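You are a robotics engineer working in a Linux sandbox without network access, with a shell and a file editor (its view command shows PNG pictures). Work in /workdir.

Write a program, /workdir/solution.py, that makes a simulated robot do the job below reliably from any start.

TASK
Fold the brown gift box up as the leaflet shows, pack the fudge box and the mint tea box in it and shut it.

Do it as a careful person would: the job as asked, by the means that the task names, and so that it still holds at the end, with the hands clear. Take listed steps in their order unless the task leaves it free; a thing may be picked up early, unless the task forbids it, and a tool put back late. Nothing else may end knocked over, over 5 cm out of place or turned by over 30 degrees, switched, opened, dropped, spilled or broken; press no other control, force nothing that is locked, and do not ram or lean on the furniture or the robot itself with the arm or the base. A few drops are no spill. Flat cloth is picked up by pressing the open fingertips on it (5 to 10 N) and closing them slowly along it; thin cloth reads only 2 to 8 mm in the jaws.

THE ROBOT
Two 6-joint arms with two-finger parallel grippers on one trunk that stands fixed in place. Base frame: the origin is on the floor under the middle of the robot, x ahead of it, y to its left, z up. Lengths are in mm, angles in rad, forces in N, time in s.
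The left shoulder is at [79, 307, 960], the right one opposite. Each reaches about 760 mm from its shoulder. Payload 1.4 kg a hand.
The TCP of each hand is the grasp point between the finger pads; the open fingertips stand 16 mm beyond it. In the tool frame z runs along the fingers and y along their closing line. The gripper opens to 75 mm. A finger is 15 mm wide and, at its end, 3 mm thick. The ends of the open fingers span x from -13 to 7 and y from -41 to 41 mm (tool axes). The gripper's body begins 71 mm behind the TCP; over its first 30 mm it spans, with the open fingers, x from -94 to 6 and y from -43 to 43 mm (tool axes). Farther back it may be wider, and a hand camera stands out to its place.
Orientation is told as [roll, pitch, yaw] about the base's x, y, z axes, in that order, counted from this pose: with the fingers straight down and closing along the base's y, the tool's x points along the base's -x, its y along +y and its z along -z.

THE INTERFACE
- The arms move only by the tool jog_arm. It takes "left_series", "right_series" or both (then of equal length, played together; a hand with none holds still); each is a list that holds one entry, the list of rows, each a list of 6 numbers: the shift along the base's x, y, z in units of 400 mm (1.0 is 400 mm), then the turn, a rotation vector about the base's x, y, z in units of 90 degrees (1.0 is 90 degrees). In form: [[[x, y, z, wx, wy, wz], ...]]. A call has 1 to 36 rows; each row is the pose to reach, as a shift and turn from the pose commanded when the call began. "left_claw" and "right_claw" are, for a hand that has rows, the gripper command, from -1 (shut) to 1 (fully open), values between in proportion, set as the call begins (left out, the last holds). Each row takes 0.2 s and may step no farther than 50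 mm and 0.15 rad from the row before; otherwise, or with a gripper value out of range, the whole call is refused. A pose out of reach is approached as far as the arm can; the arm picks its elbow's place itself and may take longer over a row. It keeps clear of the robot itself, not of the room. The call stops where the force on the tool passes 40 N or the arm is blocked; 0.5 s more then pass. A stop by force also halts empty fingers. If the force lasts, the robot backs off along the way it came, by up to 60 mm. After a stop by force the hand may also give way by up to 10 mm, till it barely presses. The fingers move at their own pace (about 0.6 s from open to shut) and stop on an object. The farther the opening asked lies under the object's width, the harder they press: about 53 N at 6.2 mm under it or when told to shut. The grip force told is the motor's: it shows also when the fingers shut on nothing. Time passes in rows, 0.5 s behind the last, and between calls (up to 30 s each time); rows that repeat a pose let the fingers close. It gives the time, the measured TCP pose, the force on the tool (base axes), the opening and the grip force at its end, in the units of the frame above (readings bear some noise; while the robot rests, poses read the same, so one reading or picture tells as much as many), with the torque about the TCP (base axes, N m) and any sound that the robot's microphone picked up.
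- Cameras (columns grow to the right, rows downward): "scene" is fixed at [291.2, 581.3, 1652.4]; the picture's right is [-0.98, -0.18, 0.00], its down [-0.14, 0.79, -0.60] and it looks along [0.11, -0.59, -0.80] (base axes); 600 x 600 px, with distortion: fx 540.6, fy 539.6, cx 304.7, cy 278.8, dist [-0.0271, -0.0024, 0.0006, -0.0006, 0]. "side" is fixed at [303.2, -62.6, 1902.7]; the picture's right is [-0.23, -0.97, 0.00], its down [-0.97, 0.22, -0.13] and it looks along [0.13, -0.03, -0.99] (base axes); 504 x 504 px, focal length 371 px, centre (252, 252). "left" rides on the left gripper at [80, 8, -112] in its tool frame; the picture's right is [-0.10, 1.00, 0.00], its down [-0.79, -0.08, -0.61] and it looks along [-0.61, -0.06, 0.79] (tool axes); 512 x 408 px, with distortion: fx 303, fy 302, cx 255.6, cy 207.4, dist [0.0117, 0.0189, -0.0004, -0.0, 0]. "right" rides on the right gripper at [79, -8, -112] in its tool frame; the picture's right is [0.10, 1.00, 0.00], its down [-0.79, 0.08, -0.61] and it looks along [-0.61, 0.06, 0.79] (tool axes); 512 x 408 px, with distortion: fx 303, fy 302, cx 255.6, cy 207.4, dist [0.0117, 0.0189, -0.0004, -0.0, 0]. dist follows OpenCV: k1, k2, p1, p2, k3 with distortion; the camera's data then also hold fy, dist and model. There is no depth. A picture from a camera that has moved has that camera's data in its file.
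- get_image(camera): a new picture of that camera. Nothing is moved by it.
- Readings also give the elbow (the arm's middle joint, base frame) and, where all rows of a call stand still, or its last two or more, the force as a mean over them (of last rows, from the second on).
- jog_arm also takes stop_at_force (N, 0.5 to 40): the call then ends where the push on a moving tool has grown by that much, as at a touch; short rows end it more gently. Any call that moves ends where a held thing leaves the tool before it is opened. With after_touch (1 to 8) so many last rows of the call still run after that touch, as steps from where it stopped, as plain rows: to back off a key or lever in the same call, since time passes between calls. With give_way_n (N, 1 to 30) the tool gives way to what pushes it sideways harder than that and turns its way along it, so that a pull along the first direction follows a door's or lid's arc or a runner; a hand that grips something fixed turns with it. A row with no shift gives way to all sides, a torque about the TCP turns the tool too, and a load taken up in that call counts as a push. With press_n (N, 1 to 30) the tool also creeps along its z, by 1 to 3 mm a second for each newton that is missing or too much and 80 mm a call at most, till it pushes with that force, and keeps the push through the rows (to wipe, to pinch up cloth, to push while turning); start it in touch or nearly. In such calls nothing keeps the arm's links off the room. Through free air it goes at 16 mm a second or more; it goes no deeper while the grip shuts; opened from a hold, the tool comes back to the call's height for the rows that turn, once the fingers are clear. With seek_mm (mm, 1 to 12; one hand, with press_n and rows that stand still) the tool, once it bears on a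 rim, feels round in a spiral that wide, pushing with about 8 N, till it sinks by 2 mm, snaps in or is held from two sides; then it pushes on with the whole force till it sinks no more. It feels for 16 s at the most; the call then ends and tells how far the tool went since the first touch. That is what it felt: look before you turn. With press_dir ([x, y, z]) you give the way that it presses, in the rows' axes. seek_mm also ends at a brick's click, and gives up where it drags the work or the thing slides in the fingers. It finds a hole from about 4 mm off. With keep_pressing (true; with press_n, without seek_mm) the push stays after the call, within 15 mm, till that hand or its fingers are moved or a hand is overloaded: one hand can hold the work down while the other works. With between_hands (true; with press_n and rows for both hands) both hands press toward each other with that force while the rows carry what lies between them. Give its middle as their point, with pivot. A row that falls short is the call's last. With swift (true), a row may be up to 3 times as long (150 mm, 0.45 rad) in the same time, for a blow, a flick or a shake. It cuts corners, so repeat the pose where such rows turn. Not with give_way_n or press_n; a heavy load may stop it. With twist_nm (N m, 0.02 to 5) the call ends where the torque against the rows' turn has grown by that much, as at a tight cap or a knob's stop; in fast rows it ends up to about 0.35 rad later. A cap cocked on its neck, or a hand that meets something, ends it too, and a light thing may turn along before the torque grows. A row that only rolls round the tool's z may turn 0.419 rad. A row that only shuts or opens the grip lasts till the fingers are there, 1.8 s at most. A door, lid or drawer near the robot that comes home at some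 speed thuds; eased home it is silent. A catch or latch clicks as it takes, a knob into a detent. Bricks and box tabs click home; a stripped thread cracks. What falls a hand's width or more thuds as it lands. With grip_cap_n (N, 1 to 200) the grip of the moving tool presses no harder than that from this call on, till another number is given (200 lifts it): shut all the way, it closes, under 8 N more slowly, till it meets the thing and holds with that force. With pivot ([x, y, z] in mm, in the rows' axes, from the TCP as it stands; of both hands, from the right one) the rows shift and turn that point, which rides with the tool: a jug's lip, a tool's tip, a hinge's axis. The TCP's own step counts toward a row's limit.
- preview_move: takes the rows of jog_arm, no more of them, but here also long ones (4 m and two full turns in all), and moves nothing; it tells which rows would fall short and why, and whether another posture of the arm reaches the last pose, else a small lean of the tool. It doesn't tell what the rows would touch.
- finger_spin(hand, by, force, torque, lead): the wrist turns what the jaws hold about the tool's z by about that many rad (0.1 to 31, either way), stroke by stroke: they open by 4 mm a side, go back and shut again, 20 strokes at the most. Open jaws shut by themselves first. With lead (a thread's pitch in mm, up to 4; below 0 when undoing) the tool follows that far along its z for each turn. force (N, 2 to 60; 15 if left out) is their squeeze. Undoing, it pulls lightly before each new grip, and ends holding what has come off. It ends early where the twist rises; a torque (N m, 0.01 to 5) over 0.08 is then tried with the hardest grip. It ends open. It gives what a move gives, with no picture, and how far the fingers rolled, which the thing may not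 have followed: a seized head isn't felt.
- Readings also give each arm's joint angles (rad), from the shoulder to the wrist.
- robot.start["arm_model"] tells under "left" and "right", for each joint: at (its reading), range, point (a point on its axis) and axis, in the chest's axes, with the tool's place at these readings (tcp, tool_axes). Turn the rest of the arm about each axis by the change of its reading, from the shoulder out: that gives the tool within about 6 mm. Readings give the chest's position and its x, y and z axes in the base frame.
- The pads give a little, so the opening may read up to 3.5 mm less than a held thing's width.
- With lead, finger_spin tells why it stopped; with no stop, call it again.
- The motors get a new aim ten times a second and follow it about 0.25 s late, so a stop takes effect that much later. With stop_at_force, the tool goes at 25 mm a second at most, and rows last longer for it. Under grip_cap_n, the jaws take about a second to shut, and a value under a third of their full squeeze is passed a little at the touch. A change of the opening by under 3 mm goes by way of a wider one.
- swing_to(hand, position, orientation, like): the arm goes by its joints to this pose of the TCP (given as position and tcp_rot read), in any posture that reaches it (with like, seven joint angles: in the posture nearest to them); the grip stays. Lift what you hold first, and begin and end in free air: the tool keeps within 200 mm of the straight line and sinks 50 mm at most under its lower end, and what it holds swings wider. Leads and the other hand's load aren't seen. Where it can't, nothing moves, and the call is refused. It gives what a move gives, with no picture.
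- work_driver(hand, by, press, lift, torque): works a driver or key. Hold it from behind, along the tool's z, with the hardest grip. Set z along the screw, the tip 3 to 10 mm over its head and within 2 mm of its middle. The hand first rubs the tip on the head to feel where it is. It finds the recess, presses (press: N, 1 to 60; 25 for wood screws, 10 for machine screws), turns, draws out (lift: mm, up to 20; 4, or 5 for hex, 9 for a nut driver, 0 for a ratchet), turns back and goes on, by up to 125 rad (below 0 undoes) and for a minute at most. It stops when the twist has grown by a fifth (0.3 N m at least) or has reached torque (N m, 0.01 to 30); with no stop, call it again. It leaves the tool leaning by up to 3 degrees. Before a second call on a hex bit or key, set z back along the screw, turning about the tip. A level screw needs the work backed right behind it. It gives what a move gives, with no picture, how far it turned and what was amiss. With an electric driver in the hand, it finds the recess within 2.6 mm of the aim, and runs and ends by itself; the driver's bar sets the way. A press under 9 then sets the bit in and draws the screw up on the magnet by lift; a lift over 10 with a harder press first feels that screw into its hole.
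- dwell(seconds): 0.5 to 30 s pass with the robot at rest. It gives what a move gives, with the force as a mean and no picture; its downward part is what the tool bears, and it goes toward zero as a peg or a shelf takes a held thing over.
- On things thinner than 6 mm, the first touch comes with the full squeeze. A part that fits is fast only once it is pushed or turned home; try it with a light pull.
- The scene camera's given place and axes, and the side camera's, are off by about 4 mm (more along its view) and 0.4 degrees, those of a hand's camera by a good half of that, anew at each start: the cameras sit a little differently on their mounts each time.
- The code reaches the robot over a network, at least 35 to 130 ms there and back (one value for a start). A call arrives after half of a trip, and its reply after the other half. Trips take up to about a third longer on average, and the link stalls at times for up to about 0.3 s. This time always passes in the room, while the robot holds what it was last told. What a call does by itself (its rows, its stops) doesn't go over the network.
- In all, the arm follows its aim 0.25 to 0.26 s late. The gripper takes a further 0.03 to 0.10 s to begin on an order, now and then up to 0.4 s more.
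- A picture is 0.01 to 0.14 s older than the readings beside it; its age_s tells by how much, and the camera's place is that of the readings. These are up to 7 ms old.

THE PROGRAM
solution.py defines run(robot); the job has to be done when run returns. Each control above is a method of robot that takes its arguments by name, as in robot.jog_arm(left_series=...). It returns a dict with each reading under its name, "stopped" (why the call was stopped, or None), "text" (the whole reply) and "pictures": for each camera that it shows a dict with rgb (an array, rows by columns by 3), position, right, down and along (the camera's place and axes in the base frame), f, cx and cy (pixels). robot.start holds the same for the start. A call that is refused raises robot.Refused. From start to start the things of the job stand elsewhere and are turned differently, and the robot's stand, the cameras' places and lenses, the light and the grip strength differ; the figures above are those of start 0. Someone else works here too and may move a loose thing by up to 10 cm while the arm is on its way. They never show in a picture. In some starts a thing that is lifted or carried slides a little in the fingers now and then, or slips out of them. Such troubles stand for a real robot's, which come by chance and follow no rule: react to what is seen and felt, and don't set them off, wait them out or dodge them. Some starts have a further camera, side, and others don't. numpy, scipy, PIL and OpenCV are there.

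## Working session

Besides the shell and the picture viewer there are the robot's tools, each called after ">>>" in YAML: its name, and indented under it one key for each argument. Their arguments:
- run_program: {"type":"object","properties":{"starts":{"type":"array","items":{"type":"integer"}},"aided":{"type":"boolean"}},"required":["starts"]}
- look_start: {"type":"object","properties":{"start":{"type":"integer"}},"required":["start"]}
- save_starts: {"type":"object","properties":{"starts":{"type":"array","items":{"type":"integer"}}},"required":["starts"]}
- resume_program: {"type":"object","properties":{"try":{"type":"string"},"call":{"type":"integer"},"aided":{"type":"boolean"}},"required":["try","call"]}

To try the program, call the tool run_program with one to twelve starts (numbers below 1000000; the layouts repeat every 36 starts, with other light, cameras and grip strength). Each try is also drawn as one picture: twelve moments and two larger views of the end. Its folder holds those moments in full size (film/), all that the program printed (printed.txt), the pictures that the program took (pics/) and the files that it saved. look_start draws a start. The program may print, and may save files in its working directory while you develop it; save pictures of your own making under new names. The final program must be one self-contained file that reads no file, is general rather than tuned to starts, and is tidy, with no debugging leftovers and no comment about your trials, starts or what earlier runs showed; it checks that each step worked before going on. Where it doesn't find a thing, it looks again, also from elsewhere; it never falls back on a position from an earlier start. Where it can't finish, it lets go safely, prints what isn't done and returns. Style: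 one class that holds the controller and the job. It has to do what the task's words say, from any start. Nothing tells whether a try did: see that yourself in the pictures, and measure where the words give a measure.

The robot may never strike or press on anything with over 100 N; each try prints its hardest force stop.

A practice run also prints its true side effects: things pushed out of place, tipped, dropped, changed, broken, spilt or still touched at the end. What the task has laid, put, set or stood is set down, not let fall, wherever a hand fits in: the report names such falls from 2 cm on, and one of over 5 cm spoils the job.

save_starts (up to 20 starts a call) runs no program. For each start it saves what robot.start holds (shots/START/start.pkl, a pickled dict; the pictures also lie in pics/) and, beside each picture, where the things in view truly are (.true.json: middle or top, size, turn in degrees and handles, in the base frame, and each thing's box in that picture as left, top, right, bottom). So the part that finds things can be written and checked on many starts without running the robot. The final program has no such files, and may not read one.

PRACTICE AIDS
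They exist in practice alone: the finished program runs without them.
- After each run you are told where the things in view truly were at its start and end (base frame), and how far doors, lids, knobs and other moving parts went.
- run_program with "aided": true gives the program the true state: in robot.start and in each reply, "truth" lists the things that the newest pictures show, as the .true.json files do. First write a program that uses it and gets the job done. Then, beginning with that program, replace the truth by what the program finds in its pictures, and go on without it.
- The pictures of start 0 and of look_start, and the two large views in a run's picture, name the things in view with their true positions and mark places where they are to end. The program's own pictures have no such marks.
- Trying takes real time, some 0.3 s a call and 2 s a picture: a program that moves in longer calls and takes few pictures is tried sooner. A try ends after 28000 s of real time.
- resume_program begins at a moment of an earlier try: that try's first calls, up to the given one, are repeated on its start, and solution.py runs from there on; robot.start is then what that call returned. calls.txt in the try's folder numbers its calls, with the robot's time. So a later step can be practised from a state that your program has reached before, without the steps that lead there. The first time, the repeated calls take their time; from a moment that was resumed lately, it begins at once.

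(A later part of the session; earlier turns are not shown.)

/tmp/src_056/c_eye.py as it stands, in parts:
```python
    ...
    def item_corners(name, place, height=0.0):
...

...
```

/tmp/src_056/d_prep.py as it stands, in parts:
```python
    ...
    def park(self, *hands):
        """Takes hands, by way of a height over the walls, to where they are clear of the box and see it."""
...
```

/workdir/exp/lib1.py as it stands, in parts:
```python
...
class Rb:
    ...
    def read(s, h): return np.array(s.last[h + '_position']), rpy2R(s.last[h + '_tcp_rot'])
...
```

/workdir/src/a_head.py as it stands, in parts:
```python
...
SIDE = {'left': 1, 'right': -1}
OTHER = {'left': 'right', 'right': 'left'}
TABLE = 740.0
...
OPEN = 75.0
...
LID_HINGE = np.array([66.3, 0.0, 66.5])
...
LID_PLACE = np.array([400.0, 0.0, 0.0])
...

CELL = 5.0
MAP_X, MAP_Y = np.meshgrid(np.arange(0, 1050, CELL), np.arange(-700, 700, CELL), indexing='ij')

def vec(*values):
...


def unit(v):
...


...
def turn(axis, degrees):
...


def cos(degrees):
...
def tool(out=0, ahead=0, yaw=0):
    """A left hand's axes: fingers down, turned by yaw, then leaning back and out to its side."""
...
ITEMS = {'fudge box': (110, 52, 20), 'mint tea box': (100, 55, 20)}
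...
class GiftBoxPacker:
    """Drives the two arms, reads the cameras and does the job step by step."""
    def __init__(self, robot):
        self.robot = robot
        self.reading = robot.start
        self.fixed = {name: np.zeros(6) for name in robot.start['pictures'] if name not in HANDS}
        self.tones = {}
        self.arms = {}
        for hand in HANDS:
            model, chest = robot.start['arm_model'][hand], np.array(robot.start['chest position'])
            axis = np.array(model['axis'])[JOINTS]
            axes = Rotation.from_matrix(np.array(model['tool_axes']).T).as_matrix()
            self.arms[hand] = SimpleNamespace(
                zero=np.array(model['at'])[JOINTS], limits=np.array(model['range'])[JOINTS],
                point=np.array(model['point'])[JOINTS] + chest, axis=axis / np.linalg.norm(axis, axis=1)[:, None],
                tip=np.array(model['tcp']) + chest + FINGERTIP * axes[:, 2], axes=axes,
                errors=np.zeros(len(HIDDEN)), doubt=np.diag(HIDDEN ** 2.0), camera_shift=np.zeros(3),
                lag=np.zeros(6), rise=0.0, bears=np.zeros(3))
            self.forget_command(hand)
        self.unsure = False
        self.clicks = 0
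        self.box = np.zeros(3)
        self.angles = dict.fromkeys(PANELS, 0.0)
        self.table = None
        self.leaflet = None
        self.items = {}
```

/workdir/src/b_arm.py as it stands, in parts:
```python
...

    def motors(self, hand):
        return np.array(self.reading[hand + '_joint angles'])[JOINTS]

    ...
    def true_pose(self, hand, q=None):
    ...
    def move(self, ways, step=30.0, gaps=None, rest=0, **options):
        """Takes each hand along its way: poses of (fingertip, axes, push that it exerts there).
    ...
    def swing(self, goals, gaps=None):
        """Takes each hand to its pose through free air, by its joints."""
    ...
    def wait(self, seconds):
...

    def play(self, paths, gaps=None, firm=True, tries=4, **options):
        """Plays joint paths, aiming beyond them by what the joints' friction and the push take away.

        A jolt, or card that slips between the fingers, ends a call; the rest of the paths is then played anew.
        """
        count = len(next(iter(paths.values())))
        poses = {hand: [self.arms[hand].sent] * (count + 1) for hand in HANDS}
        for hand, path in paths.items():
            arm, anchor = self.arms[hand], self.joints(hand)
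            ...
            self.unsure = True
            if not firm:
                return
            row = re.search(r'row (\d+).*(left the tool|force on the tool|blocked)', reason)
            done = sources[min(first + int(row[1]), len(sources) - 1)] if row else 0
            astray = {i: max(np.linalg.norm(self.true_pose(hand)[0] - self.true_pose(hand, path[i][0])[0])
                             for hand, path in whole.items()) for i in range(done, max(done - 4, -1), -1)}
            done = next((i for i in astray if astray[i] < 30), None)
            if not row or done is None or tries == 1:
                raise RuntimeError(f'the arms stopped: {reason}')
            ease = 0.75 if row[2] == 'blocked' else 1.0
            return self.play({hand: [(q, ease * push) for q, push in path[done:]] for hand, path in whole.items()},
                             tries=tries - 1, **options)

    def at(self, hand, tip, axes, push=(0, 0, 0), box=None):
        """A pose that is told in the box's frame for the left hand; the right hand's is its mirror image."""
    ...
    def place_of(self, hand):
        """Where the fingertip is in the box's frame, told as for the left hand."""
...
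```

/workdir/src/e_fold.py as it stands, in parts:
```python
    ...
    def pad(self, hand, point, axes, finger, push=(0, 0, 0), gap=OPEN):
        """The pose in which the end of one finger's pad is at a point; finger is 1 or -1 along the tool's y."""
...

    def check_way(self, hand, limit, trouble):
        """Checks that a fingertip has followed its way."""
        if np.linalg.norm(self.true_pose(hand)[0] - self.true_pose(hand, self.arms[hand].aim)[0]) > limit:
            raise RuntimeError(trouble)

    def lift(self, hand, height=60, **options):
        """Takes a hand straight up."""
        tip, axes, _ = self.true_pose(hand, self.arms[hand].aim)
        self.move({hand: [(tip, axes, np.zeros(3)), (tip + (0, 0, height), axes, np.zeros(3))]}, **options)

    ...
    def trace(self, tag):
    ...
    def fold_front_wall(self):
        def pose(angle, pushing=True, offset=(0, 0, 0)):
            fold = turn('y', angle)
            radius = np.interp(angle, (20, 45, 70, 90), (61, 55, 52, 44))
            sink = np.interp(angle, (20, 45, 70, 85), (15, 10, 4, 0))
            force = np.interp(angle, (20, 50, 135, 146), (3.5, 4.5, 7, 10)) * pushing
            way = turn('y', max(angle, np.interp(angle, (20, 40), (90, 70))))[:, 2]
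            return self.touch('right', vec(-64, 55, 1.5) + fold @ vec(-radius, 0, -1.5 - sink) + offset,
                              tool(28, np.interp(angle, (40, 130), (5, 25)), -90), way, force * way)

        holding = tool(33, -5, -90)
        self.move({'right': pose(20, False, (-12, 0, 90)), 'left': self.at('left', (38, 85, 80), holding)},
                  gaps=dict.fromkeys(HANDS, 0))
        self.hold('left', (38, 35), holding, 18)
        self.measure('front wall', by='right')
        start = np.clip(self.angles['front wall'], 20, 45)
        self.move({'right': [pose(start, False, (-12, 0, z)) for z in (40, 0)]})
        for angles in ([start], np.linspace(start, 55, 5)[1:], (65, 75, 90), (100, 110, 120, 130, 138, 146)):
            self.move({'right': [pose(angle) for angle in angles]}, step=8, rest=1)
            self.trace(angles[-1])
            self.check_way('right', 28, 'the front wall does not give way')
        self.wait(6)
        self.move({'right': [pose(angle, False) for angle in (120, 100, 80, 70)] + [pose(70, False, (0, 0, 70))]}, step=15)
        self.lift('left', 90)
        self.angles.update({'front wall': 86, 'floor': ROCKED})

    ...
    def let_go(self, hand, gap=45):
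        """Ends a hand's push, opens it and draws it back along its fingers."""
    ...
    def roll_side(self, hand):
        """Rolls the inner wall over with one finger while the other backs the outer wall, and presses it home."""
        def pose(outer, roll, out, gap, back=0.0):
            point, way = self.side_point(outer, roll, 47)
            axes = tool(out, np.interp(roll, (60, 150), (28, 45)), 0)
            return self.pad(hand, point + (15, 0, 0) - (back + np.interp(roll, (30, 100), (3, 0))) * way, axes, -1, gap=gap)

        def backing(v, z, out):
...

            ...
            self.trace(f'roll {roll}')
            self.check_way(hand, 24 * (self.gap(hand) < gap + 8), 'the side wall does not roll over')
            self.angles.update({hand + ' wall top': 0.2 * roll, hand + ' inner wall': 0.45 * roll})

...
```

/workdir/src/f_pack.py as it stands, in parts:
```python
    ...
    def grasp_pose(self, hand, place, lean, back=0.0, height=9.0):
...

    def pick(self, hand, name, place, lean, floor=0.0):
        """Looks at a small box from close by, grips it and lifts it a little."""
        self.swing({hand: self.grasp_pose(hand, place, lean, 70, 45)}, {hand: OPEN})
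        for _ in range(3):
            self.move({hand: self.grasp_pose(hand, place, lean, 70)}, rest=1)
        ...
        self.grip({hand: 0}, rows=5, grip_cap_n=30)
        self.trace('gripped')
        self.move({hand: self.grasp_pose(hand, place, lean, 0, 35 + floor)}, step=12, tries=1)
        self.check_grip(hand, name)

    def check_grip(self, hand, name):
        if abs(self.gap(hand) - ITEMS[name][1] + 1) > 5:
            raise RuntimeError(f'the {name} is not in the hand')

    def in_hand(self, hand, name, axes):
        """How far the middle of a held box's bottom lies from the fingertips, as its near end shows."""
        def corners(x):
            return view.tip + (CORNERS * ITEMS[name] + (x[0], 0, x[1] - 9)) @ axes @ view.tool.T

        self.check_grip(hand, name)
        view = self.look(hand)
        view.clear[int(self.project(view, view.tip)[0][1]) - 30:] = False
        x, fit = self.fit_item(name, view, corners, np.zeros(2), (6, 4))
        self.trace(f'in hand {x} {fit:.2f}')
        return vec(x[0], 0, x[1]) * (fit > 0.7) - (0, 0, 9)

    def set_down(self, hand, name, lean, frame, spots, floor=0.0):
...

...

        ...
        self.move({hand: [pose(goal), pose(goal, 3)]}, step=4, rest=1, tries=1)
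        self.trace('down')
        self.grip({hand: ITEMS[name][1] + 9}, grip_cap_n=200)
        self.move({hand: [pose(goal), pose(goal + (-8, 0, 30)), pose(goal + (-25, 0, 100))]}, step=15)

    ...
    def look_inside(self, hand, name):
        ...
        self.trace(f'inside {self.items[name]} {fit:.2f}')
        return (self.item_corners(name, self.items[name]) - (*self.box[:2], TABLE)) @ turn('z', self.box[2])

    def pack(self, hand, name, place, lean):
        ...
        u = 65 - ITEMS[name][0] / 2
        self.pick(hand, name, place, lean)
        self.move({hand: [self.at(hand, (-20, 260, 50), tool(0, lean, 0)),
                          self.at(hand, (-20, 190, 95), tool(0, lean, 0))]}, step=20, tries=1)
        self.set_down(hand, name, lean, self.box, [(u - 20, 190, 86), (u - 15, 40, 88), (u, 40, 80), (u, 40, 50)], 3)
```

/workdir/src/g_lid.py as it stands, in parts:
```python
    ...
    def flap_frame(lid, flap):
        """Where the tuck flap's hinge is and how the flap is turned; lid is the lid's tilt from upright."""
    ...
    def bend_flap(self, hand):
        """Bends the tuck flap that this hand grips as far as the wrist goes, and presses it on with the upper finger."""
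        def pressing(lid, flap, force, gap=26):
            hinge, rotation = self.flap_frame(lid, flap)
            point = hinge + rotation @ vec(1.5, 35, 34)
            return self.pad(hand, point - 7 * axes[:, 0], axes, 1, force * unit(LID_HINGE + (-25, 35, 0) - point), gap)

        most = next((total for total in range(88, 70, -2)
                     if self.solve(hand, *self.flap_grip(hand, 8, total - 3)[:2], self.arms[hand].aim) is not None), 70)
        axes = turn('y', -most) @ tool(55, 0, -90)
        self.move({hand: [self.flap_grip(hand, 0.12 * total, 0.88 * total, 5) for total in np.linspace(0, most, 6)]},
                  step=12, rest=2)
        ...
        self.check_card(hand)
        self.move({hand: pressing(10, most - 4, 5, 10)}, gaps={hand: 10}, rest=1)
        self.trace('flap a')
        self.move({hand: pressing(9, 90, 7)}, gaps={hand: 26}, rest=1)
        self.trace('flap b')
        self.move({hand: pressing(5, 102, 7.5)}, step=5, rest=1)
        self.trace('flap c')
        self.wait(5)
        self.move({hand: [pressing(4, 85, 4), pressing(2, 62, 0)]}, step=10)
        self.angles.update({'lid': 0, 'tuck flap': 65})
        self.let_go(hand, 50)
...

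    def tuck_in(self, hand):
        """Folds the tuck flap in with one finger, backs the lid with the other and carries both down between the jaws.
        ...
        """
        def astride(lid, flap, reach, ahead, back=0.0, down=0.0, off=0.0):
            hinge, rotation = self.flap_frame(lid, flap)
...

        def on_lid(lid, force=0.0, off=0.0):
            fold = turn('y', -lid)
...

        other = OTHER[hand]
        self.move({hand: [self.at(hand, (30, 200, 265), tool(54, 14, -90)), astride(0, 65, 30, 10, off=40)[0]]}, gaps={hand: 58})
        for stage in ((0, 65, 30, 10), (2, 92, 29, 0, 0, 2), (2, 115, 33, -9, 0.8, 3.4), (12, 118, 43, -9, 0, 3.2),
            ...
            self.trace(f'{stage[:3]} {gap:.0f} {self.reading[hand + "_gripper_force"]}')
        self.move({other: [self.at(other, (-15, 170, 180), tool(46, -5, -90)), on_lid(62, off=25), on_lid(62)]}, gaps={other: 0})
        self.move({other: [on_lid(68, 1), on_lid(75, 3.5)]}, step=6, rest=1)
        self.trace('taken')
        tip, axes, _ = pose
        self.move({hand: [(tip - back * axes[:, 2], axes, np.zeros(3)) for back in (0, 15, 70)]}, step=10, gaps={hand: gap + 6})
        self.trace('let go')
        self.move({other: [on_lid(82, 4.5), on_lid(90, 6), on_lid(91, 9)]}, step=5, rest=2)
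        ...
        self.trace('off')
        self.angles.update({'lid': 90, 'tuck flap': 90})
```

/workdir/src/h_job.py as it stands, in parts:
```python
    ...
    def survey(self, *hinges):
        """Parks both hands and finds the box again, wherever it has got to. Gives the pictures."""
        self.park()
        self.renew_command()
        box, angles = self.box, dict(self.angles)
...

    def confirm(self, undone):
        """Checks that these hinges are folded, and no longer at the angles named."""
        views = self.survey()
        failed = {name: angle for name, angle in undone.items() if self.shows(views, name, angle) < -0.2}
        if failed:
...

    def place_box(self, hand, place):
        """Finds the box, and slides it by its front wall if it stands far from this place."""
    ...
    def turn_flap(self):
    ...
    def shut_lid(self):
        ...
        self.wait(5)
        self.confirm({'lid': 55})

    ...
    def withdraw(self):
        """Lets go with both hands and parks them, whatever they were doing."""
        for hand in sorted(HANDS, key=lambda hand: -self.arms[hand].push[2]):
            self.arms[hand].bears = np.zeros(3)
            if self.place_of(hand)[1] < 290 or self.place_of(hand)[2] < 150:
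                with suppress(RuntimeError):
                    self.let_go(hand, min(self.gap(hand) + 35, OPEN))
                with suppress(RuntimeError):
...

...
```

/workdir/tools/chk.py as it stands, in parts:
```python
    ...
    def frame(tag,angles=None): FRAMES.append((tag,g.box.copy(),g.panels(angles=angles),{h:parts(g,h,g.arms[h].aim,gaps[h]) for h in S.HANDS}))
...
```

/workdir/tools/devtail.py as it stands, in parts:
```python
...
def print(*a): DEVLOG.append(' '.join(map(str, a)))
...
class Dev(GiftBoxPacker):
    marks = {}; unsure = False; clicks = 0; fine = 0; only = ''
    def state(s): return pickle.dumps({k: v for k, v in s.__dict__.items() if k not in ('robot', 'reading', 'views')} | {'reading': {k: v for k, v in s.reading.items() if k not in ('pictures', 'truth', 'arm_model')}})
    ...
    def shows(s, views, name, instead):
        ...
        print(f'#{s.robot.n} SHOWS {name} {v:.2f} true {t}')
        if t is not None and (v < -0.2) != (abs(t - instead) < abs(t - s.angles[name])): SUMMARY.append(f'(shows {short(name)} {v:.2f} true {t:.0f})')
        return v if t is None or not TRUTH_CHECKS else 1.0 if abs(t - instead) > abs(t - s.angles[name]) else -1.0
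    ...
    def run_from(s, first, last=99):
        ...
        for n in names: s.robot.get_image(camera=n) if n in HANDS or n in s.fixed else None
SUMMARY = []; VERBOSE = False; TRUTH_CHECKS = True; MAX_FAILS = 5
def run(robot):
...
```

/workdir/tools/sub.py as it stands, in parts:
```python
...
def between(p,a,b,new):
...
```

```bash
cd /workdir && python3 - <<'E'
import sys; sys.path.insert(0,'tools'); from sub import *
sub('g_lid.py',"pressing(5, 102, 7.5)}, step=5","pressing(5, 99, 7)}, step=5","'tuck flap': 65})","'tuck flap': 66})")
between('g_lid.py',"        def astride(lid, flap, reach","        def on_lid(",'''        def astride(lid, flap, reach, lag, back=0.0, down=0.0, off=0.0):
            hinge, rotation = self.flap_frame(lid, flap)
            point, normal = hinge + rotation @ vec(1.5 + off, 22, reach), turn('y', -lid)[:, 0]
            axes = turn('y', lag - lid) @ tool(np.interp(point[2], (130, 240), (40, 54)), 0, -90)
            gap = (1.5 + (hinge - point) @ normal) / cos(lag) if lid > start + 8 else 58
            return self.pad(hand, point - 6 * axes[:, 0], axes, -1, turn('y', -lid) @ vec(back, 0, -down), gap), gap

''')
between('g_lid.py',"        other = OTHER[hand]\n        self.move({hand: [self.at(hand, (30, 200, 265)","        self.move({other: [self.at(other, (-15, 170, 180)",'''        other, start = OTHER[hand], self.angles['lid']
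        stages = [(start + lid, *rest) for lid, *rest in TUCKING]
        stages += [stage for stage in CLOSING if stage[0] > start + 15]
        pose, gap = astride(*stages[0], off=40)
        self.move({hand: [(pose[0] + (0, SIDE[hand] * 160, 20), *pose[1:]), pose]}, gaps={hand: gap})
        for stage in stages:
            pose, gap = astride(*stage)
            self.move({hand: pose}, step=8, rest=1, gaps={hand: gap} if abs(gap - self.gap(hand)) > 3.2 else None)
            squeeze = self.reading[hand + '_gripper_force']
            self.trace(f'{stage[:3]} {gap:.0f} {squeeze}')
            self.angles['lid'] = max(start, 0.6 * (stage[0] - 13))
            if self.astray(hand) > 17 or squeeze > 20 or (squeeze < 0.5 and start + 15 < stage[0] < 60):
                self.draw_back(hand, 70)
                raise RuntimeError('the tuck flap slipped from the fingers')
''')
sub('g_lid.py',"""        tip, axes, _ = pose
        self.move({hand: [(tip - back * axes[:, 2], axes, np.zeros(3)) for back in (0, 15, 70)]}, step=10, gaps={hand: gap + 6})
""","""        self.draw_back(hand, 70, step=10, gaps={hand: gap + 6})
""")
sub('a_head.py',"""
CELL = 5.0""","""# The way of the hand that shuts the lid: the lid's tilt, the tuck flap's bend, how far from its hinge the finger
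# meets it, how far the hand's tilt lags behind the lid's, and the push against the lid's inside and toward its hinge.
TUCKING = [(0, 65, 30, -10, 0, 0), (2, 92, 29, 2, 0, 2), (2, 115, 33, 11, 0.7, 3.4), (12, 118, 43, 21, -0.7, 3.1)]
CLOSING = [(24, 117, 43, 30, -2.7, 3.1), (40, 115, 44, 32, -3.1, 2.4), (54, 114, 44, 33, -2.8, 1.6),
           (63, 113, 44, 34, -2.5, 1.6), (70, 112, 44, 36, -2.6, 1.5)]

CELL = 5.0""")
between('e_fold.py',"    def check_way(","    def lift(",'''    def astray(self, hand):
        """How far a fingertip is from where it should be."""
        return np.linalg.norm(self.true_pose(hand)[0] - self.true_pose(hand, self.arms[hand].aim)[0])

    def draw_back(self, hand, way, **options):
        """Ends a hand's push and draws it back along its fingers."""
        tip, axes, _ = self.true_pose(hand, self.arms[hand].aim)
        self.move({hand: [(tip - back * axes[:, 2], axes, np.zeros(3)) for back in (0, 15, way)]}, **options)

''')
sub('e_fold.py',"""            self.check_way('right', 28, 'the front wall does not give way')
""","""            if self.astray('right') > 28:
                raise RuntimeError('the front wall does not give way')
""","""            self.check_way(hand, 24 * (self.gap(hand) < gap + 8), 'the side wall does not roll over')
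""","""            if self.astray(hand) > 24 or self.gap(hand) > gap + 8:
                raise RuntimeError('the side wall does not roll over')
""")
sub('h_job.py','''    def confirm(self, undone):
        """Checks that these hinges are folded, and no longer at the angles named."""''','''    def confirm(self, undone, least=-0.45):
        """Checks that these hinges are folded, and no longer at the angles named."""''',"angle) < -0.2}","angle) < least}","self.confirm({'lid': 55})","self.confirm({'lid': 52}, 0.4)",
"self.angles.update({'lid': 90, 'tuck flap': 90})" if 0 else "        self.park()\n        self.wait(5)","        self.park()\n        self.wait(5)")
sub('b_arm.py',"def play(self, paths, gaps=None, firm=True, tries=4, **options):","def play(self, paths, gaps=None, firm=True, tries=4, **options):",
"            if not row or done is None or tries == 1:","            if not row or done is None or tries == 1 or (self.load and row[2] == 'left the tool'):",
"        self.items = {}" if 0 else "    def motors(self, hand):","    def motors(self, hand):")
sub('a_head.py',"        self.items = {}\n","        self.items = {}\n        self.load = None\n")
s=open('src/f_pack.py').read().replace(', tries=1','')
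open('src/f_pack.py','w').write(s)
sub('f_pack.py','''    def pick(self, hand, name, place, lean, floor=0.0):
        """Looks at a small box from close by, grips it and lifts it a little."""
        self.swing({hand: self.grasp_pose(hand, place, lean, 70, 45)}, {hand: OPEN})
''','''    def in_box(self, points):
        """Points of the base frame in the gift box's frame."""
        return (points - np.r_[self.box[:2], TABLE]) @ turn('z', self.box[2])

    def is_inside(self, name):
        return self.angles['left inner wall'] > 90 and (np.abs(self.in_box(np.r_[self.items[name][:2], 0])[:2]) < (64, 100)).all()

    def pick(self, hand, name, place, lean):
        """Looks at a small box from close by, grips it and lifts it a little."""
        floor, gap, lifted = (3, ITEMS[name][1] + 14, 92) if self.is_inside(name) else (0, OPEN, 35)
        self.swing({hand: self.grasp_pose(hand, place, lean, 70, 45 + lifted - 35)}, {hand: gap})
''',"""        self.trace('gripped')
        self.move({hand: self.grasp_pose(hand, place, lean, 0, 35 + floor)}, step=12)
        self.check_grip(hand, name)

    def check_grip(self, hand, name):
        if abs(self.gap(hand) - ITEMS[name][1] + 1) > 5:
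            raise RuntimeError(f'the {name} is not in the hand')
""","""        self.trace('gripped')
        self.load = hand, name, place, lean
        self.move({hand: self.grasp_pose(hand, place, lean, 0, lifted)}, step=12)
        self.check_grip(hand, name)

    def grips(self, hand, name):
        return abs(self.gap(hand) - ITEMS[name][1] + 1) < 5

    def check_grip(self, hand, name):
        if not self.grips(hand, name):
            raise RuntimeError(f'the {name} is not in the hand')

    def put_back(self, hand, name, place, lean):
        \"\"\"Lays a small box that is still in the hand down where it was picked up.\"\"\"
        if self.grips(hand, name):
            height = 95 if self.place_of(hand)[1] < 200 else 40
            self.lift(hand, max(height - self.place_of(hand)[2], 0))
            self.move({hand: [self.grasp_pose(hand, place, lean, 0, z) for z in (height, 9)]}, step=12, rest=2)
""","""        self.trace('down')
""","""        self.trace('down')
        self.load = None
""","return (self.item_corners(name, self.items[name]) - (*self.box[:2], TABLE)) @ turn('z', self.box[2])","return self.in_box(self.item_corners(name, self.items[name]))",
"""        self.pick(hand, name, place, lean)
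        self.move({hand: [self.at(hand, (-20, 260, 50), tool(0, lean, 0)),
                          self.at(hand, (-20, 190, 95), tool(0, lean, 0))]}, step=20)
""","""        self.pick(hand, name, place, lean)
        way = [(-20, 260, 50)] * (not self.is_inside(name)) + [(-20, 190, 95)]
        self.move({hand: [self.at(hand, spot, tool(0, lean, 0)) for spot in way]}, step=20)
""")
sub('h_job.py','''        """Lets go with both hands and parks them, whatever they were doing."""
''','''        """Lets go with both hands and parks them, whatever they were doing."""
        load, self.load = self.load, None
        if load:
            with suppress(RuntimeError):
                self.put_back(*load)
''')
sub('../tools/devtail.py',"marks = {}; unsure","load = None; marks = {}; unsure","(v < -0.2) !=","(v < (0.4 if name == 'lid' else -0.45)) !=","TRUTH_CHECKS = True","TRUTH_CHECKS = False")
E
sed -n '/def pack_item/,/def turn_wing/p' src/h_job.py; sed -n '/def pick/,/def grips/p' src/f_pack.py
cat > exp/lid.py <<'E'
def experiment(g):
    Dev.only = 'lid$|tuck|back wall'; Dev.fine = 0
    g.angles.update({'lid': 0, 'tuck flap': 0})
    g.let_go('left')
    g.turn_flap()
    real = g.astray
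    def fake(hand):
        if g.angles['lid'] > 24 and not fake.done: fake.done = 1; return 99
        return real(hand)
    fake.done = 0; Dev.astray = lambda s, h: fake(h)
    real = lambda h: GiftBoxPacker.astray(g, h)
    g.run_from(17)
E
python3 tools/build.py lid 047_start14 wings
```

```text
    def pack_item(self, hand, name):
        for _ in range(4):
            self.find_item(name, self.survey())
            grasp = self.choose_grasp(hand, self.items[name], (30,))
            if grasp:
                break
            self.store(hand, name, self.free_spot(hand, name, self.footprint(self.panels(), 120)))
        else:
            raise RuntimeError(f'the {name} cannot be gripped')
        self.pack(hand, name, *grasp)
        corners = self.look_inside(hand, name)
        if corners is None or corners[:, 0].min() < -58:
            raise RuntimeError(f'the {name} does not lie in its place')

    def turn_wing(self, hand):
    def pick(self, hand, name, place, lean):
        """Looks at a small box from close by, grips it and lifts it a little."""
        floor, gap, lifted = (3, ITEMS[name][1] + 14, 92) if self.is_inside(name) else (0, OPEN, 35)
        self.swing({hand: self.grasp_pose(hand, place, lean, 70, 45 + lifted - 35)}, {hand: gap})
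        for _ in range(3):
            self.move({hand: self.grasp_pose(hand, place, lean, 70)}, rest=1)
            before = place
            place, fit = self.fit_item(name, self.look(hand), lambda x: self.item_corners(name, x, floor), place, (16, 16, 8))
            self.trace(f'item {place} {fit:.2f}')
            if fit < 0.7:
                raise RuntimeError(f'the {name} is no longer where it was')
            self.items[name] = place
            if np.linalg.norm(place - before) < 15:
                break
        self.move({hand: [self.grasp_pose(hand, place, lean, back, 9 + floor) for back in (40, 0)]}, step=12, rest=1)
        self.grip({hand: 0}, rows=5, grip_cap_n=30)
        self.trace('gripped')
        self.load = hand, name, place, lean
        self.move({hand: self.grasp_pose(hand, place, lean, 0, lifted)}, step=12)
        self.check_grip(hand, name)

    def grips(self, hand, name):
resume 047_start14 call 421 t 707.9
```

>>> resume_program:
  try: "047_start14"
  call: 421
  aided: true

```text
start 14: the program ran to its end; ended at 812 s after 79 calls; force stops 0; side effects: none; picture: runs/064_start14/film.png
truly, at the start (base frame, mm): brown gift box middle [305.0, -44.0, 741.0], turned -75.0 degrees; fudge box middle [209.0, 333.0, 750.0], turned -4.0 degrees; brown gift box inside top [309.0, -43.0, 743.0], turned -75.0 degrees; mint tea box middle [247.0, -374.0, 750.0], turned 145.0 degrees; brown gift box left outer wall middle [268.0, 87.0, 741.0], turned to 0.0 degrees (shut 90.0, open 0.0); brown gift box left back ear middle [362.0, 105.0, 741.0], turned to 0.0 degrees (shut 90.0, open 0.0); brown gift box left wall top middle [259.0, 122.0, 741.0], turned to 0.0 degrees (shut 90.0, open 0.0); brown gift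 box left inner wall middle [249.0, 156.0, 741.0], turned to 0.0 degrees (shut 90.0, open 0.0); brown gift box back wall middle [398.0, -18.0, 741.0], turned to -0.0 degrees (shut 90.0, open 0.0); brown gift box left front ear middle [179.0, 55.0, 741.0], turned to -0.0 degrees (shut 90.0, open 0.0); brown gift box left lid wing middle [459.0, 119.0, 741.0], turned to 0.0 degrees (shut 90.0, open 0.0); brown gift box right front ear middle [247.0, -193.0, 741.0], turned to -0.0 degrees (shut 90.0, open 0.0); brown gift box right outer wall middle [341.0, -175.0, 741.0], turned to 0.0 degrees (shut 90.0, open 0.0); brown gift box right wall top middle [351.0, -210.0, 741.0], turned to 0.0 degrees (shut 90.0, open 0.0); brown gift box front wall middle [212.0, -70.0, 741.0], turned to 0.0 degrees (shut 90.0, open 0.0); brown gift box lid middle [489.0, 7.0, 741.0], turned to -0.0 degrees (shut 90.0, open 0.0)
truly, at the end (base frame, mm): brown gift box middle [260.0, -22.0, 741.0], turned -68.0 degrees; fudge box middle [249.0, 22.0, 753.0], turned 22.0 degrees; brown gift box inside top [264.0, -20.0, 743.0], turned -68.0 degrees; mint tea box middle [286.0, -55.0, 753.0], turned -159.0 degrees; brown gift box right lid wing middle [325.0, -95.0, 868.0], turned to 89.7 degrees (shut 90.0, open 0.0); box leaflet middle [629.0, -363.0, 873.0], turned -96.0 degrees; brown gift box right wall top middle [297.0, -115.0, 807.0], turned to 79.1 degrees (shut 90.0, open 0.0); brown gift box right outer wall middle [298.0, -118.0, 774.0], turned to 89.7 degrees (shut 90.0, open 0.0); brown gift box right inner wall middle [296.0, -111.0, 776.0], turned to 100.2 degrees (shut 90.0, open 0.0); brown gift box left lid wing middle [256.0, 77.0, 868.0], turned to 86.3 degrees (shut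 90.0, open 0.0); brown gift box left wall top middle [223.0, 71.0, 807.0], turned to 81.4 degrees (shut 90.0, open 0.0); brown gift box tuck flap middle [287.0, -11.0, 949.0], turned to 47.0 degrees (shut 90.0, open 0.0); brown gift box left outer wall middle [221.0, 74.0, 774.0], turned to 89.6 degrees (shut 90.0, open 0.0); brown gift box lid middle [313.0, -1.0, 869.0], turned to 3.8 degrees (shut 90.0, open 0.0); brown gift box left inner wall middle [224.0, 68.0, 776.0], turned to 97.9 degrees (shut 90.0, open 0.0); brown gift box back wall middle [319.0, 2.0, 774.0], turned to 91.2 degrees (shut 90.0, open 0.0)
truly, parts that move: brown gift box left outer wall turns from 90 (shut) to 0 (open) degrees: 0 at the start, 0 to 89.6 on the way, 89.6 at the end; brown gift box left back ear turns from 90 (shut) to 0 (open) degrees: 0 at the start, 0 to 0 on the way, 0 at the end; brown gift box left wall top turns from 90 (shut) to 0 (open) degrees: 0 at the start, 0 to 81.6 on the way, 81.4 at the end; brown gift box left inner wall turns from 90 (shut) to 0 (open) degrees: 0 at the start, 0 to 97.9 on the way, 97.9 at the end; brown gift box back wall turns from 90 (shut) to 0 (open) degrees: -0 at the start, -0 to 91.2 on the way, 91.2 at the end; brown gift box left front ear turns from 90 (shut) to 0 (open) degrees: -0 at the start, -0 to -0 on the way, -0 at the end; brown gift box left lid wing turns from 90 (shut) to 0 (open) degrees: 0 at the start, 0 to 86.7 on the way, 86.3 at the end; brown gift box right front ear turns from 90 (shut) to 0 (open) degrees: -0 at the start, -0 to -0 on the way, -0 at the end
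[17 #463 tuck_in<shut_lid: the tuck flap slipped from the fingers] [17 #478 tuck_in<shut_lid: the tuck flap slipped from the fingers] [17 #495 tuck_in<shut_lid: the tuck flap slipped from the fingers] GAVE UP
```

```bash
cd /workdir && cut -c1-150 runs/064_start14/dev.txt | sed 's/\[ */[/g; s/  */ /g' | tail -n +5
```

```text
#436 flap b L[10 34 183] e[4 3 10] a3 F[-3 2 8] g26.6 | bawa=88 li=12 tufl=76 box[395, -2, 741]-2/0
 #437 NOTE ['stopped in row 3 (left hand): the arm was blocked (hand on something outside); the commanded pose is now the measured one']
 #438 NOTE ['stopped in row 3 (left hand): the arm was blocked (hand on something outside); the commanded pose is now the measured one']
#439 flap c L[18 33 184] e[4 2 12] a3 F[-3 2 7] g26.4 | bawa=88 li=8 tufl=82 box[395, -2, 741]-2/0
#444 creased L[-23 98 196] e[-1 1 -8] a2 F[0 -1 -1] g49.8 | bawa=88 tufl=48 box[395, -2, 741]-2/0
#451 EST 0.46 [394.8 2.3 -2.3] d[-4.6 1.9 -0.6] | bawa=88 tufl=48 box[395, -2, 741]-2/0
#451 SHOWS tuck flap 0.97 true 48.4
== 17 call 451 t=748 bawa=88 tufl=48 box[395, -2, 741]-2/0
 shut the lid f[404, 42, 753]-2/0 m[405, -41, 753]176/0
#456 EST 0.49 [395.1 2.4 -2.4] d[0.3 0.1 -0.1] | bawa=88 tufl=48 box[395, -2, 741]-2/0
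#458 (0, 65, 30) 58 0.0 L[70 17 220] e[2 -2 5] a1 F[4 -1 1] g57.6 | bawa=88 li=4 tufl=56 box[395, -2, 741]-2/0
#459 (2, 92, 29) 58 0.1 L[68 16 198] e[6 -2 3] a2 F[-3 1 2] g57.6 | bawa=91 li=10 tufl=49 box[395, -2, 741]-2/0
#460 (2, 115, 33) 58 0.2 L[66 22 167] e[5 4 -10] a1 F[-4 0 -1] g57.6 | bawa=91 li=5 tufl=48 box[379, 0, 741]2/0
#461 (12, 118, 43) 43 0.2 L[28 24 147] e[0 6 -15] a2 F[3 0 0] g42.5 | bawa=91 li=4 tufl=48 box[349, -3, 741]6/0
#462 (24, 117, 43) 47 0.1 L[1 25 133] e[-10 7 -16] a4 F[3 0 0] g46.5 | bawa=91 li=4 tufl=47 box[320, -6, 741]11/0
#463 FAIL tuck_in<shut_lid L[22 64 197] e[6 0 -3] a2 F[1 0 -1] g46.9 R[-1 344 190] e[0 -1 0] a0 F[-1 0 0] g0.0 | bawa=91 li=2 tufl=47 box[3
Trouble in the step "shut the lid": the tuck flap slipped from the fingers.
#473 EST 0.56 [319.6 -1.6 9.2] d[-75.5 -4. 11.6] | bawa=91 li=2 tufl=47 box[320, -6, 741]11/0
#475 (6.6, 65, 30) 58 0.1 L[54 14 222] e[4 -4 8] a1 F[1 0 1] g57.5 | bawa=91 li=4 tufl=57 box[320, -6, 741]11/0
#476 (8.6, 92, 29) 58 0.0 L[59 14 201] e[11 -4 8] a3 F[-1 0 1] g57.4 | bawa=91 li=14 tufl=49 box[320, -6, 741]11/0
#477 (8.6, 115, 33) 58 0.1 L[62 7 195] e[13 -11 19] a5 F[-2 0 6] g57.7 | bawa=91 li=13 tufl=48 box[320, -6, 741]11/0
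#478 FAIL tuck_in<shut_lid L[56 65 228] e[6 -3 3] a2 F[-1 0 -1] g57.7 R[5 346 190] e[0 0 0] a0 F[0 0 0] g74.8 | bawa=91 li=2 tufl=48 box[306, -
Trouble in the step "shut the lid": the tuck flap slipped from the fingers.
#488 EST 0.47 [305.6 1.1 13.9] d[-14. 2.7 4.7] | bawa=91 li=2 tufl=48 box[306, -3, 741]15/0
#490 (6.6, 65, 30) 58 0.0 L[52 15 221] e[2 -3 7] a1 F[0 0 2] g57.6 | bawa=91 li=5 tufl=58 box[307, -3, 741]15/0
#491 (8.6, 92, 29) 58 0.1 L[58 15 200] e[11 -3 6] a3 F[-1 1 1] g57.4 | bawa=91 li=15 tufl=49 box[306, -3, 741]15/0
#492 (8.6, 115, 33) 58 0.0 L[57 14 188] e[8 -3 13] a2 F[0 2 3] g57.9 | bawa=91 li=16 tufl=48 box[304, -4, 741]15/0
#493 (18.6, 118, 43) 43 0.2 L[21 26 148] e[4 8 -10] a2 F[4 -2 1] g42.5 | bawa=91 li=10 tufl=47 box[264, -16, 741]25/0
#494 (24, 117, 43) 47 0.1 L[17 23 142] e[6 5 -7] a2 F[1 1 0] g46.3 | bawa=91 li=15 tufl=47 box[264, -16, 741]25/0
#495 FAIL tuck_in<shut_lid L[24 58 204] e[7 -6 3] a2 F[0 0 -1] g46.4 R[-12 355 188] e[-1 -1 -2] a0 F[1 1 1] g74.8 | bawa=91 li=4 tufl=47 box[260
Trouble in the step "shut the lid": the tuck flap slipped from the fingers.
```

```bash
cd /workdir && python3 - <<'E'
import sys; sys.path.insert(0,'tools'); from sub import *
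sub('g_lid.py',"vec(1.5, 35, 34)","vec(1.5, 35, 45)","pressing(10, most - 4, 5, 10)","pressing(10, most - 6, 3, 10)","pressing(9, 90, 7)","pressing(9, 92, 4)","pressing(5, 99, 7)}, step=5","pressing(5, 110, 5)}, step=5","[pressing(4, 85, 4), pressing(2, 62, 0)]","[pressing(4, 88, 2), pressing(2, 68, 0)]",
"(squeeze < 0.5 and start + 15 < stage[0] < 60)","(squeeze < 0.5 and start + 8 < stage[0] < 60)",
"""        stages = [(start + lid, *rest) for lid, *rest in TUCKING]
""","""        farther = (0, 9, -7)[self.failures]
        stages = [(start + lid, flap, reach + farther * (lid < 8), *rest) for lid, flap, reach, *rest in TUCKING]
""")
sub('a_head.py',"TUCKING = [(0, 65, 30, -10, 0, 0), (2, 92, 29, 2, 0, 2), (2, 115, 33, 11, 0.7, 3.4),","TUCKING = [(0, 65, 39, -10, 0, 0), (4, 90, 35, 3, -0.3, 1.7), (3, 113, 37, 11, 0.7, 3),","        self.load = None\n","        self.load = None\n        self.failures = 0\n")
sub('h_job.py',"""        for _ in range(3):
            try:
                step(*arguments)""","""        for self.failures in range(3):
            try:
                step(*arguments)""","""        self.survey()
        self.tuck_in('left')""","""        if self.angles['lid'] < 12:
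            self.place_box('left', LID_PLACE)
        else:
            self.survey()
        self.tuck_in('left')""")
sub('../tools/devtail.py',"load = None; marks","failures = 0; load = None; marks")
E
python3 tools/build.py lid 047_start14 wings
```

```text
resume 047_start14 call 421 t 707.9
```

>>> resume_program:
  try: "047_start14"
  call: 421
  aided: true

```text
start 14: the program ran to its end; ended at 728 s after 15 calls; force stops 0; side effects: welcome box flap is still touched; picture: runs/065_start14/film.png
truly, at the start (base frame, mm): brown gift box middle [305.0, -44.0, 741.0], turned -75.0 degrees; fudge box middle [209.0, 333.0, 750.0], turned -4.0 degrees; brown gift box inside top [309.0, -43.0, 743.0], turned -75.0 degrees; mint tea box middle [247.0, -374.0, 750.0], turned 145.0 degrees; brown gift box left outer wall middle [268.0, 87.0, 741.0], turned to 0.0 degrees (shut 90.0, open 0.0); brown gift box left back ear middle [362.0, 105.0, 741.0], turned to 0.0 degrees (shut 90.0, open 0.0); brown gift box left wall top middle [259.0, 122.0, 741.0], turned to 0.0 degrees (shut 90.0, open 0.0); brown gift box left inner wall middle [249.0, 156.0, 741.0], turned to 0.0 degrees (shut 90.0, open 0.0); brown gift box back wall middle [398.0, -18.0, 741.0], turned to -0.0 degrees (shut 90.0, open 0.0); brown gift box left front ear middle [179.0, 55.0, 741.0], turned to -0.0 degrees (shut 90.0, open 0.0); brown gift box left lid wing middle [459.0, 119.0, 741.0], turned to 0.0 degrees (shut 90.0, open 0.0); brown gift box right front ear middle [247.0, -193.0, 741.0], turned to -0.0 degrees (shut 90.0, open 0.0); brown gift box right outer wall middle [341.0, -175.0, 741.0], turned to 0.0 degrees (shut 90.0, open 0.0); brown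 gift box right wall top middle [351.0, -210.0, 741.0], turned to 0.0 degrees (shut 90.0, open 0.0); brown gift box front wall middle [212.0, -70.0, 741.0], turned to 0.0 degrees (shut 90.0, open 0.0); brown gift box lid middle [489.0, 7.0, 741.0], turned to -0.0 degrees (shut 90.0, open 0.0)
truly, at the end (base frame, mm): brown gift box middle [395.0, -3.0, 741.0], turned -92.0 degrees; fudge box middle [404.0, 41.0, 753.0], turned -3.0 degrees; brown gift box inside top [399.0, -3.0, 743.0], turned -92.0 degrees; mint tea box middle [405.0, -42.0, 753.0], turned 176.0 degrees; brown gift box tuck flap middle [405.0, -3.0, 926.0], turned to 82.8 degrees (shut 90.0, open 0.0); brown gift box left lid wing middle [426.0, 90.0, 864.0], turned to 86.7 degrees (shut 90.0, open 0.0); brown gift box lid middle [447.0, -5.0, 868.0], turned to 11.7 degrees (shut 90.0, open 0.0); brown gift box left wall top middle [399.0, 97.0, 807.0], turned to 81.6 degrees (shut 90.0, open 0.0); brown gift box left inner wall middle [399.0, 94.0, 775.0], turned to 97.7 degrees (shut 90.0, open 0.0); brown gift box right lid wing middle [419.0, -96.0, 864.0], turned to 90.1 degrees (shut 90.0, open 0.0); brown gift box left outer wall middle [400.0, 101.0, 774.0], turned to 89.6 degrees (shut 90.0, open 0.0); brown gift box front wall middle [332.0, 0.0, 774.0], turned to 90.1 degrees (shut 90.0, open 0.0); brown gift box back wall middle [459.0, -5.0, 774.0], turned to 90.1 degrees (shut 90.0, open 0.0); brown gift box right wall top middle [391.0, -103.0, 807.0], turned to 79.3 degrees (shut 90.0, open 0.0); brown gift box right inner wall middle [392.0, -99.0, 776.0], turned to 100.0 degrees (shut 90.0, open 0.0); brown gift box right outer wall middle [391.0, -106.0, 774.0], turned to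 89.7 degrees (shut 90.0, open 0.0)
truly, parts that move: brown gift box left outer wall turns from 90 (shut) to 0 (open) degrees: 0 at the start, 0 to 89.6 on the way, 89.6 at the end; brown gift box left back ear turns from 90 (shut) to 0 (open) degrees: 0 at the start, 0 to 0 on the way, 0 at the end; brown gift box left wall top turns from 90 (shut) to 0 (open) degrees: 0 at the start, 0 to 81.6 on the way, 81.6 at the end; brown gift box left inner wall turns from 90 (shut) to 0 (open) degrees: 0 at the start, 0 to 97.7 on the way, 97.7 at the end; brown gift box back wall turns from 90 (shut) to 0 (open) degrees: -0 at the start, -0 to 90.1 on the way, 90.1 at the end; brown gift box left front ear turns from 90 (shut) to 0 (open) degrees: -0 at the start, -0 to -0 on the way, -0 at the end; brown gift box left lid wing turns from 90 (shut) to 0 (open) degrees: 0 at the start, 0 to 86.7 on the way, 86.7 at the end; brown gift box right front ear turns from 90 (shut) to 0 (open) degrees: -0 at the start, -0 to -0 on the way, -0 at the end
DIED RuntimeError('the left arm cannot reach [399.  32. 907.]')
```

```bash
cd /workdir && cut -c1-150 runs/065_start14/dev.txt | sed 's/\[ */[/g; s/  */ /g' | tail -n +3
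```

```text
#434 flap bent 80 L[7 34 197] e[0 -1 1] a0 F[-1 1 6] g2.3 | bawa=88 li=14 tufl=69 box[395, -2, 741]-2/0
#435 flap a L[-3 34 192] e[3 3 1] a1 F[1 0 4] g10.5 | bawa=90 li=14 tufl=66 box[395, -2, 741]-2/0
#436 flap b L[0 33 178] e[6 2 7] a2 F[-2 2 9] g27.3 | bawa=90 li=12 tufl=83 box[395, -3, 741]-2/0
Traceback (most recent call last):
 File "solution.py", line 1715, in run
 try: experiment(g)
 ~~~~~~~~~~^^^
 File "solution.py", line 1726, in experiment
 g.turn_flap()
 ~~~~~~~~~~~^^
 File "solution.py", line 1575, in turn_flap
 self.bend_flap('left')
 ~~~~~~~~~~~~~~^^^^^^^^
 File "solution.py", line 1354, in bend_flap
 self.move({hand: pressing(5, 110, 5)}, step=5, rest=1)
 ~~~~~~~~~^^^^^^^^^^^^^^^^^^^^^^^^^^^^^^^^^^^^^^^^^^^^^
 File "solution.py", line 255, in move
 raise RuntimeError(f'the {hand} arm cannot reach {(tip + share * shift).round()}')
RuntimeError: the left arm cannot reach [399. 32. 907.]

#436 died L[0 33 178] e[6 2 7] a2 F[-2 2 9] g27.3 R[-10 345 191] e[0 0 1] a0 F[-1 0 1] g0.0 | bawa=90 li=12 tufl=83 box[395, -3, 741]-2/0
```

```bash
cd /workdir && ls runs/065_start14/film runs/065_start14/pics | tr '\n' ' ' | tail -c 600; python3 - <<'E'
import cv2,numpy as np,glob
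im=cv2.imread('runs/065_start14/film.png'); print(im.shape)
a=cv2.imread(sorted(glob.glob('runs/065_start14/film/*.png'))[-1]); print(a.shape)
h,w=a.shape[:2]; c=a[int(h*.17):int(h*.5),int(w*.22):int(w*.62)]
b=im[600:,640:]
cv2.imwrite('v/b.png',np.hstack([cv2.resize((255*(c/255.)**.7).astype(np.uint8),(600,500),interpolation=cv2.INTER_CUBIC),cv2.resize(b,(700,500))]))
E
```

```text
runs/065_start14/film: 00_703s.png 01_703s.png 02_703s.png 03_714s.png 04_714s.png 05_714s.png 06_714s.png 07_714s.png 08_714s.png 09_728s.png 10_728s.png 11_728s.png  runs/065_start14/pics: 498_left.json 498_left.png 499_right.json 499_right.png 500_scene.json 500_scene.png 501_side.json 501_side.png (1000, 1280, 3)
(400, 640, 3)
```

View /workdir/v/b.png

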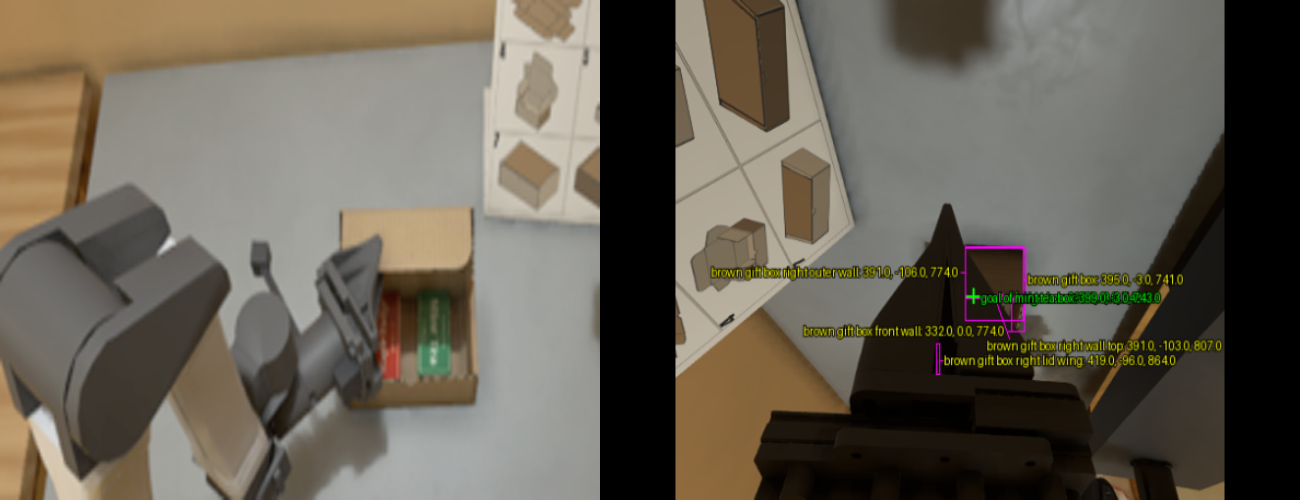

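```bash
cd /workdir && python3 - <<'E'
import sys; sys.path.insert(0,'tools'); from sub import *
between('g_lid.py',"        def pressing(lid, flap","        most = next(",'''        def pressing(lid, flap, force, back, gap=32):
            hinge, rotation = self.flap_frame(lid, flap)
            point, axes = hinge + rotation @ vec(1.5, 35, 41), turn('y', back - most) @ tool(55, 0, -90)
            return self.pad(hand, point - 7 * axes[:, 0], axes, 1, force * unit(LID_HINGE + (-25, 35, 0) - point), gap)

''')
between('g_lid.py',"        self.move({hand: pressing(10, most - 6","        self.angles.update({'lid': 0, 'tuck flap': 66})",'''        self.move({hand: pressing(10, most - 6, 3, 5, 12)}, gaps={hand: 12}, rest=1)
        self.trace('flap a')
        self.move({hand: pressing(9, 92, 3.6, 20)}, gaps={hand: 32}, rest=1)
        self.trace('flap b')
        self.move({hand: pressing(5, 114, 4.2, 28)}, step=5, rest=1)
        self.trace('flap c')
        self.wait(5)
        self.move({hand: [pressing(4, 88, 1.5, 20), pressing(2, 68, 0, 12)]}, step=10)
''')
sub('g_lid.py',"        axes = turn('y', -most) @ tool(55, 0, -90)\n","")
E
python3 tools/build.py lid 047_start14 wings
```

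```text
resume 047_start14 call 421 t 707.9
```

>>> resume_program:
  try: "047_start14"
  call: 421
  aided: true

```text
start 14: the program ran to its end; ended at 831 s after 93 calls; force stops 0; side effects: none; picture: runs/066_start14/film.png
truly, at the start (base frame, mm): brown gift box middle [305.0, -44.0, 741.0], turned -75.0 degrees; fudge box middle [209.0, 333.0, 750.0], turned -4.0 degrees; brown gift box inside top [309.0, -43.0, 743.0], turned -75.0 degrees; mint tea box middle [247.0, -374.0, 750.0], turned 145.0 degrees; brown gift box left outer wall middle [268.0, 87.0, 741.0], turned to 0.0 degrees (shut 90.0, open 0.0); brown gift box left back ear middle [362.0, 105.0, 741.0], turned to 0.0 degrees (shut 90.0, open 0.0); brown gift box left wall top middle [259.0, 122.0, 741.0], turned to 0.0 degrees (shut 90.0, open 0.0); brown gift box left inner wall middle [249.0, 156.0, 741.0], turned to 0.0 degrees (shut 90.0, open 0.0); brown gift box back wall middle [398.0, -18.0, 741.0], turned to -0.0 degrees (shut 90.0, open 0.0); brown gift box left front ear middle [179.0, 55.0, 741.0], turned to -0.0 degrees (shut 90.0, open 0.0); brown gift box left lid wing middle [459.0, 119.0, 741.0], turned to 0.0 degrees (shut 90.0, open 0.0); brown gift box right front ear middle [247.0, -193.0, 741.0], turned to -0.0 degrees (shut 90.0, open 0.0); brown gift box right outer wall middle [341.0, -175.0, 741.0], turned to 0.0 degrees (shut 90.0, open 0.0); brown gift box right wall top middle [351.0, -210.0, 741.0], turned to 0.0 degrees (shut 90.0, open 0.0); brown gift box front wall middle [212.0, -70.0, 741.0], turned to 0.0 degrees (shut 90.0, open 0.0); brown gift box lid middle [489.0, 7.0, 741.0], turned to -0.0 degrees (shut 90.0,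 open 0.0)
truly, at the end (base frame, mm): brown gift box middle [393.0, -73.0, 741.0], turned -90.0 degrees; fudge box middle [386.0, -28.0, 753.0], turned 0.0 degrees; brown gift box inside top [397.0, -73.0, 743.0], turned -90.0 degrees; mint tea box middle [396.0, -112.0, 753.0], turned 179.0 degrees; brown gift box right lid wing middle [428.0, -165.0, 868.0], turned to 89.7 degrees (shut 90.0, open 0.0); brown gift box right wall top middle [394.0, -173.0, 807.0], turned to 79.0 degrees (shut 90.0, open 0.0); brown gift box right outer wall middle [394.0, -177.0, 774.0], turned to 89.7 degrees (shut 90.0, open 0.0); brown gift box right front ear middle [355.0, -173.0, 776.0], turned to 89.8 degrees (shut 90.0, open 0.0); brown gift box right inner wall middle [394.0, -170.0, 776.0], turned to 100.2 degrees (shut 90.0, open 0.0); box leaflet middle [629.0, -363.0, 873.0], turned -96.0 degrees; brown gift box tuck flap middle [429.0, -73.0, 954.0], turned to 32.8 degrees (shut 90.0, open 0.0); brown gift box lid middle [452.0, -73.0, 869.0], turned to 5.0 degrees (shut 90.0, open 0.0); brown gift box front wall middle [326.0, -73.0, 774.0], turned to 83.8 degrees (shut 90.0, open 0.0); brown gift box back wall middle [457.0, -73.0, 774.0], turned to 90.0 degrees (shut 90.0, open 0.0); brown gift box left lid wing middle [428.0, 21.0, 868.0], turned to 85.4 degrees (shut 90.0, open 0.0); brown gift box left wall top middle [393.0, 27.0, 807.0], turned to 81.2 degrees (shut 90.0, open 0.0)
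truly, parts that move: brown gift box left outer wall turns from 90 (shut) to 0 (open) degrees: 0 at the start, 0 to 89.6 on the way, 89.6 at the end; brown gift box left back ear turns from 90 (shut) to 0 (open) degrees: 0 at the start, 0 to 0 on the way, 0 at the end; brown gift box left wall top turns from 90 (shut) to 0 (open) degrees: 0 at the start, 0 to 81.6 on the way, 81.2 at the end; brown gift box left inner wall turns from 90 (shut) to 0 (open) degrees: 0 at the start, 0 to 98.1 on the way, 98.1 at the end; brown gift box back wall turns from 90 (shut) to 0 (open) degrees: -0 at the start, -0 to 91.2 on the way, 90 at the end; brown gift box left front ear turns from 90 (shut) to 0 (open) degrees: -0 at the start, -0 to 89.9 on the way, 89.9 at the end; brown gift box left lid wing turns from 90 (shut) to 0 (open) degrees: 0 at the start, 0 to 86.7 on the way, 85.4 at the end; brown gift box right front ear turns from 90 (shut) to 0 (open) degrees: -0 at the start, -0 to 89.8 on the way, 89.8 at the end
[17 #458 tuck_in<shut_lid: the tuck flap slipped from the fingers] [17 #485 tuck_in<shut_lid: the tuck flap slipped from the fingers] [17 #506 check_card<hold_front_wall<place_box: the left hand has no card between its fingers] GAVE UP
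```

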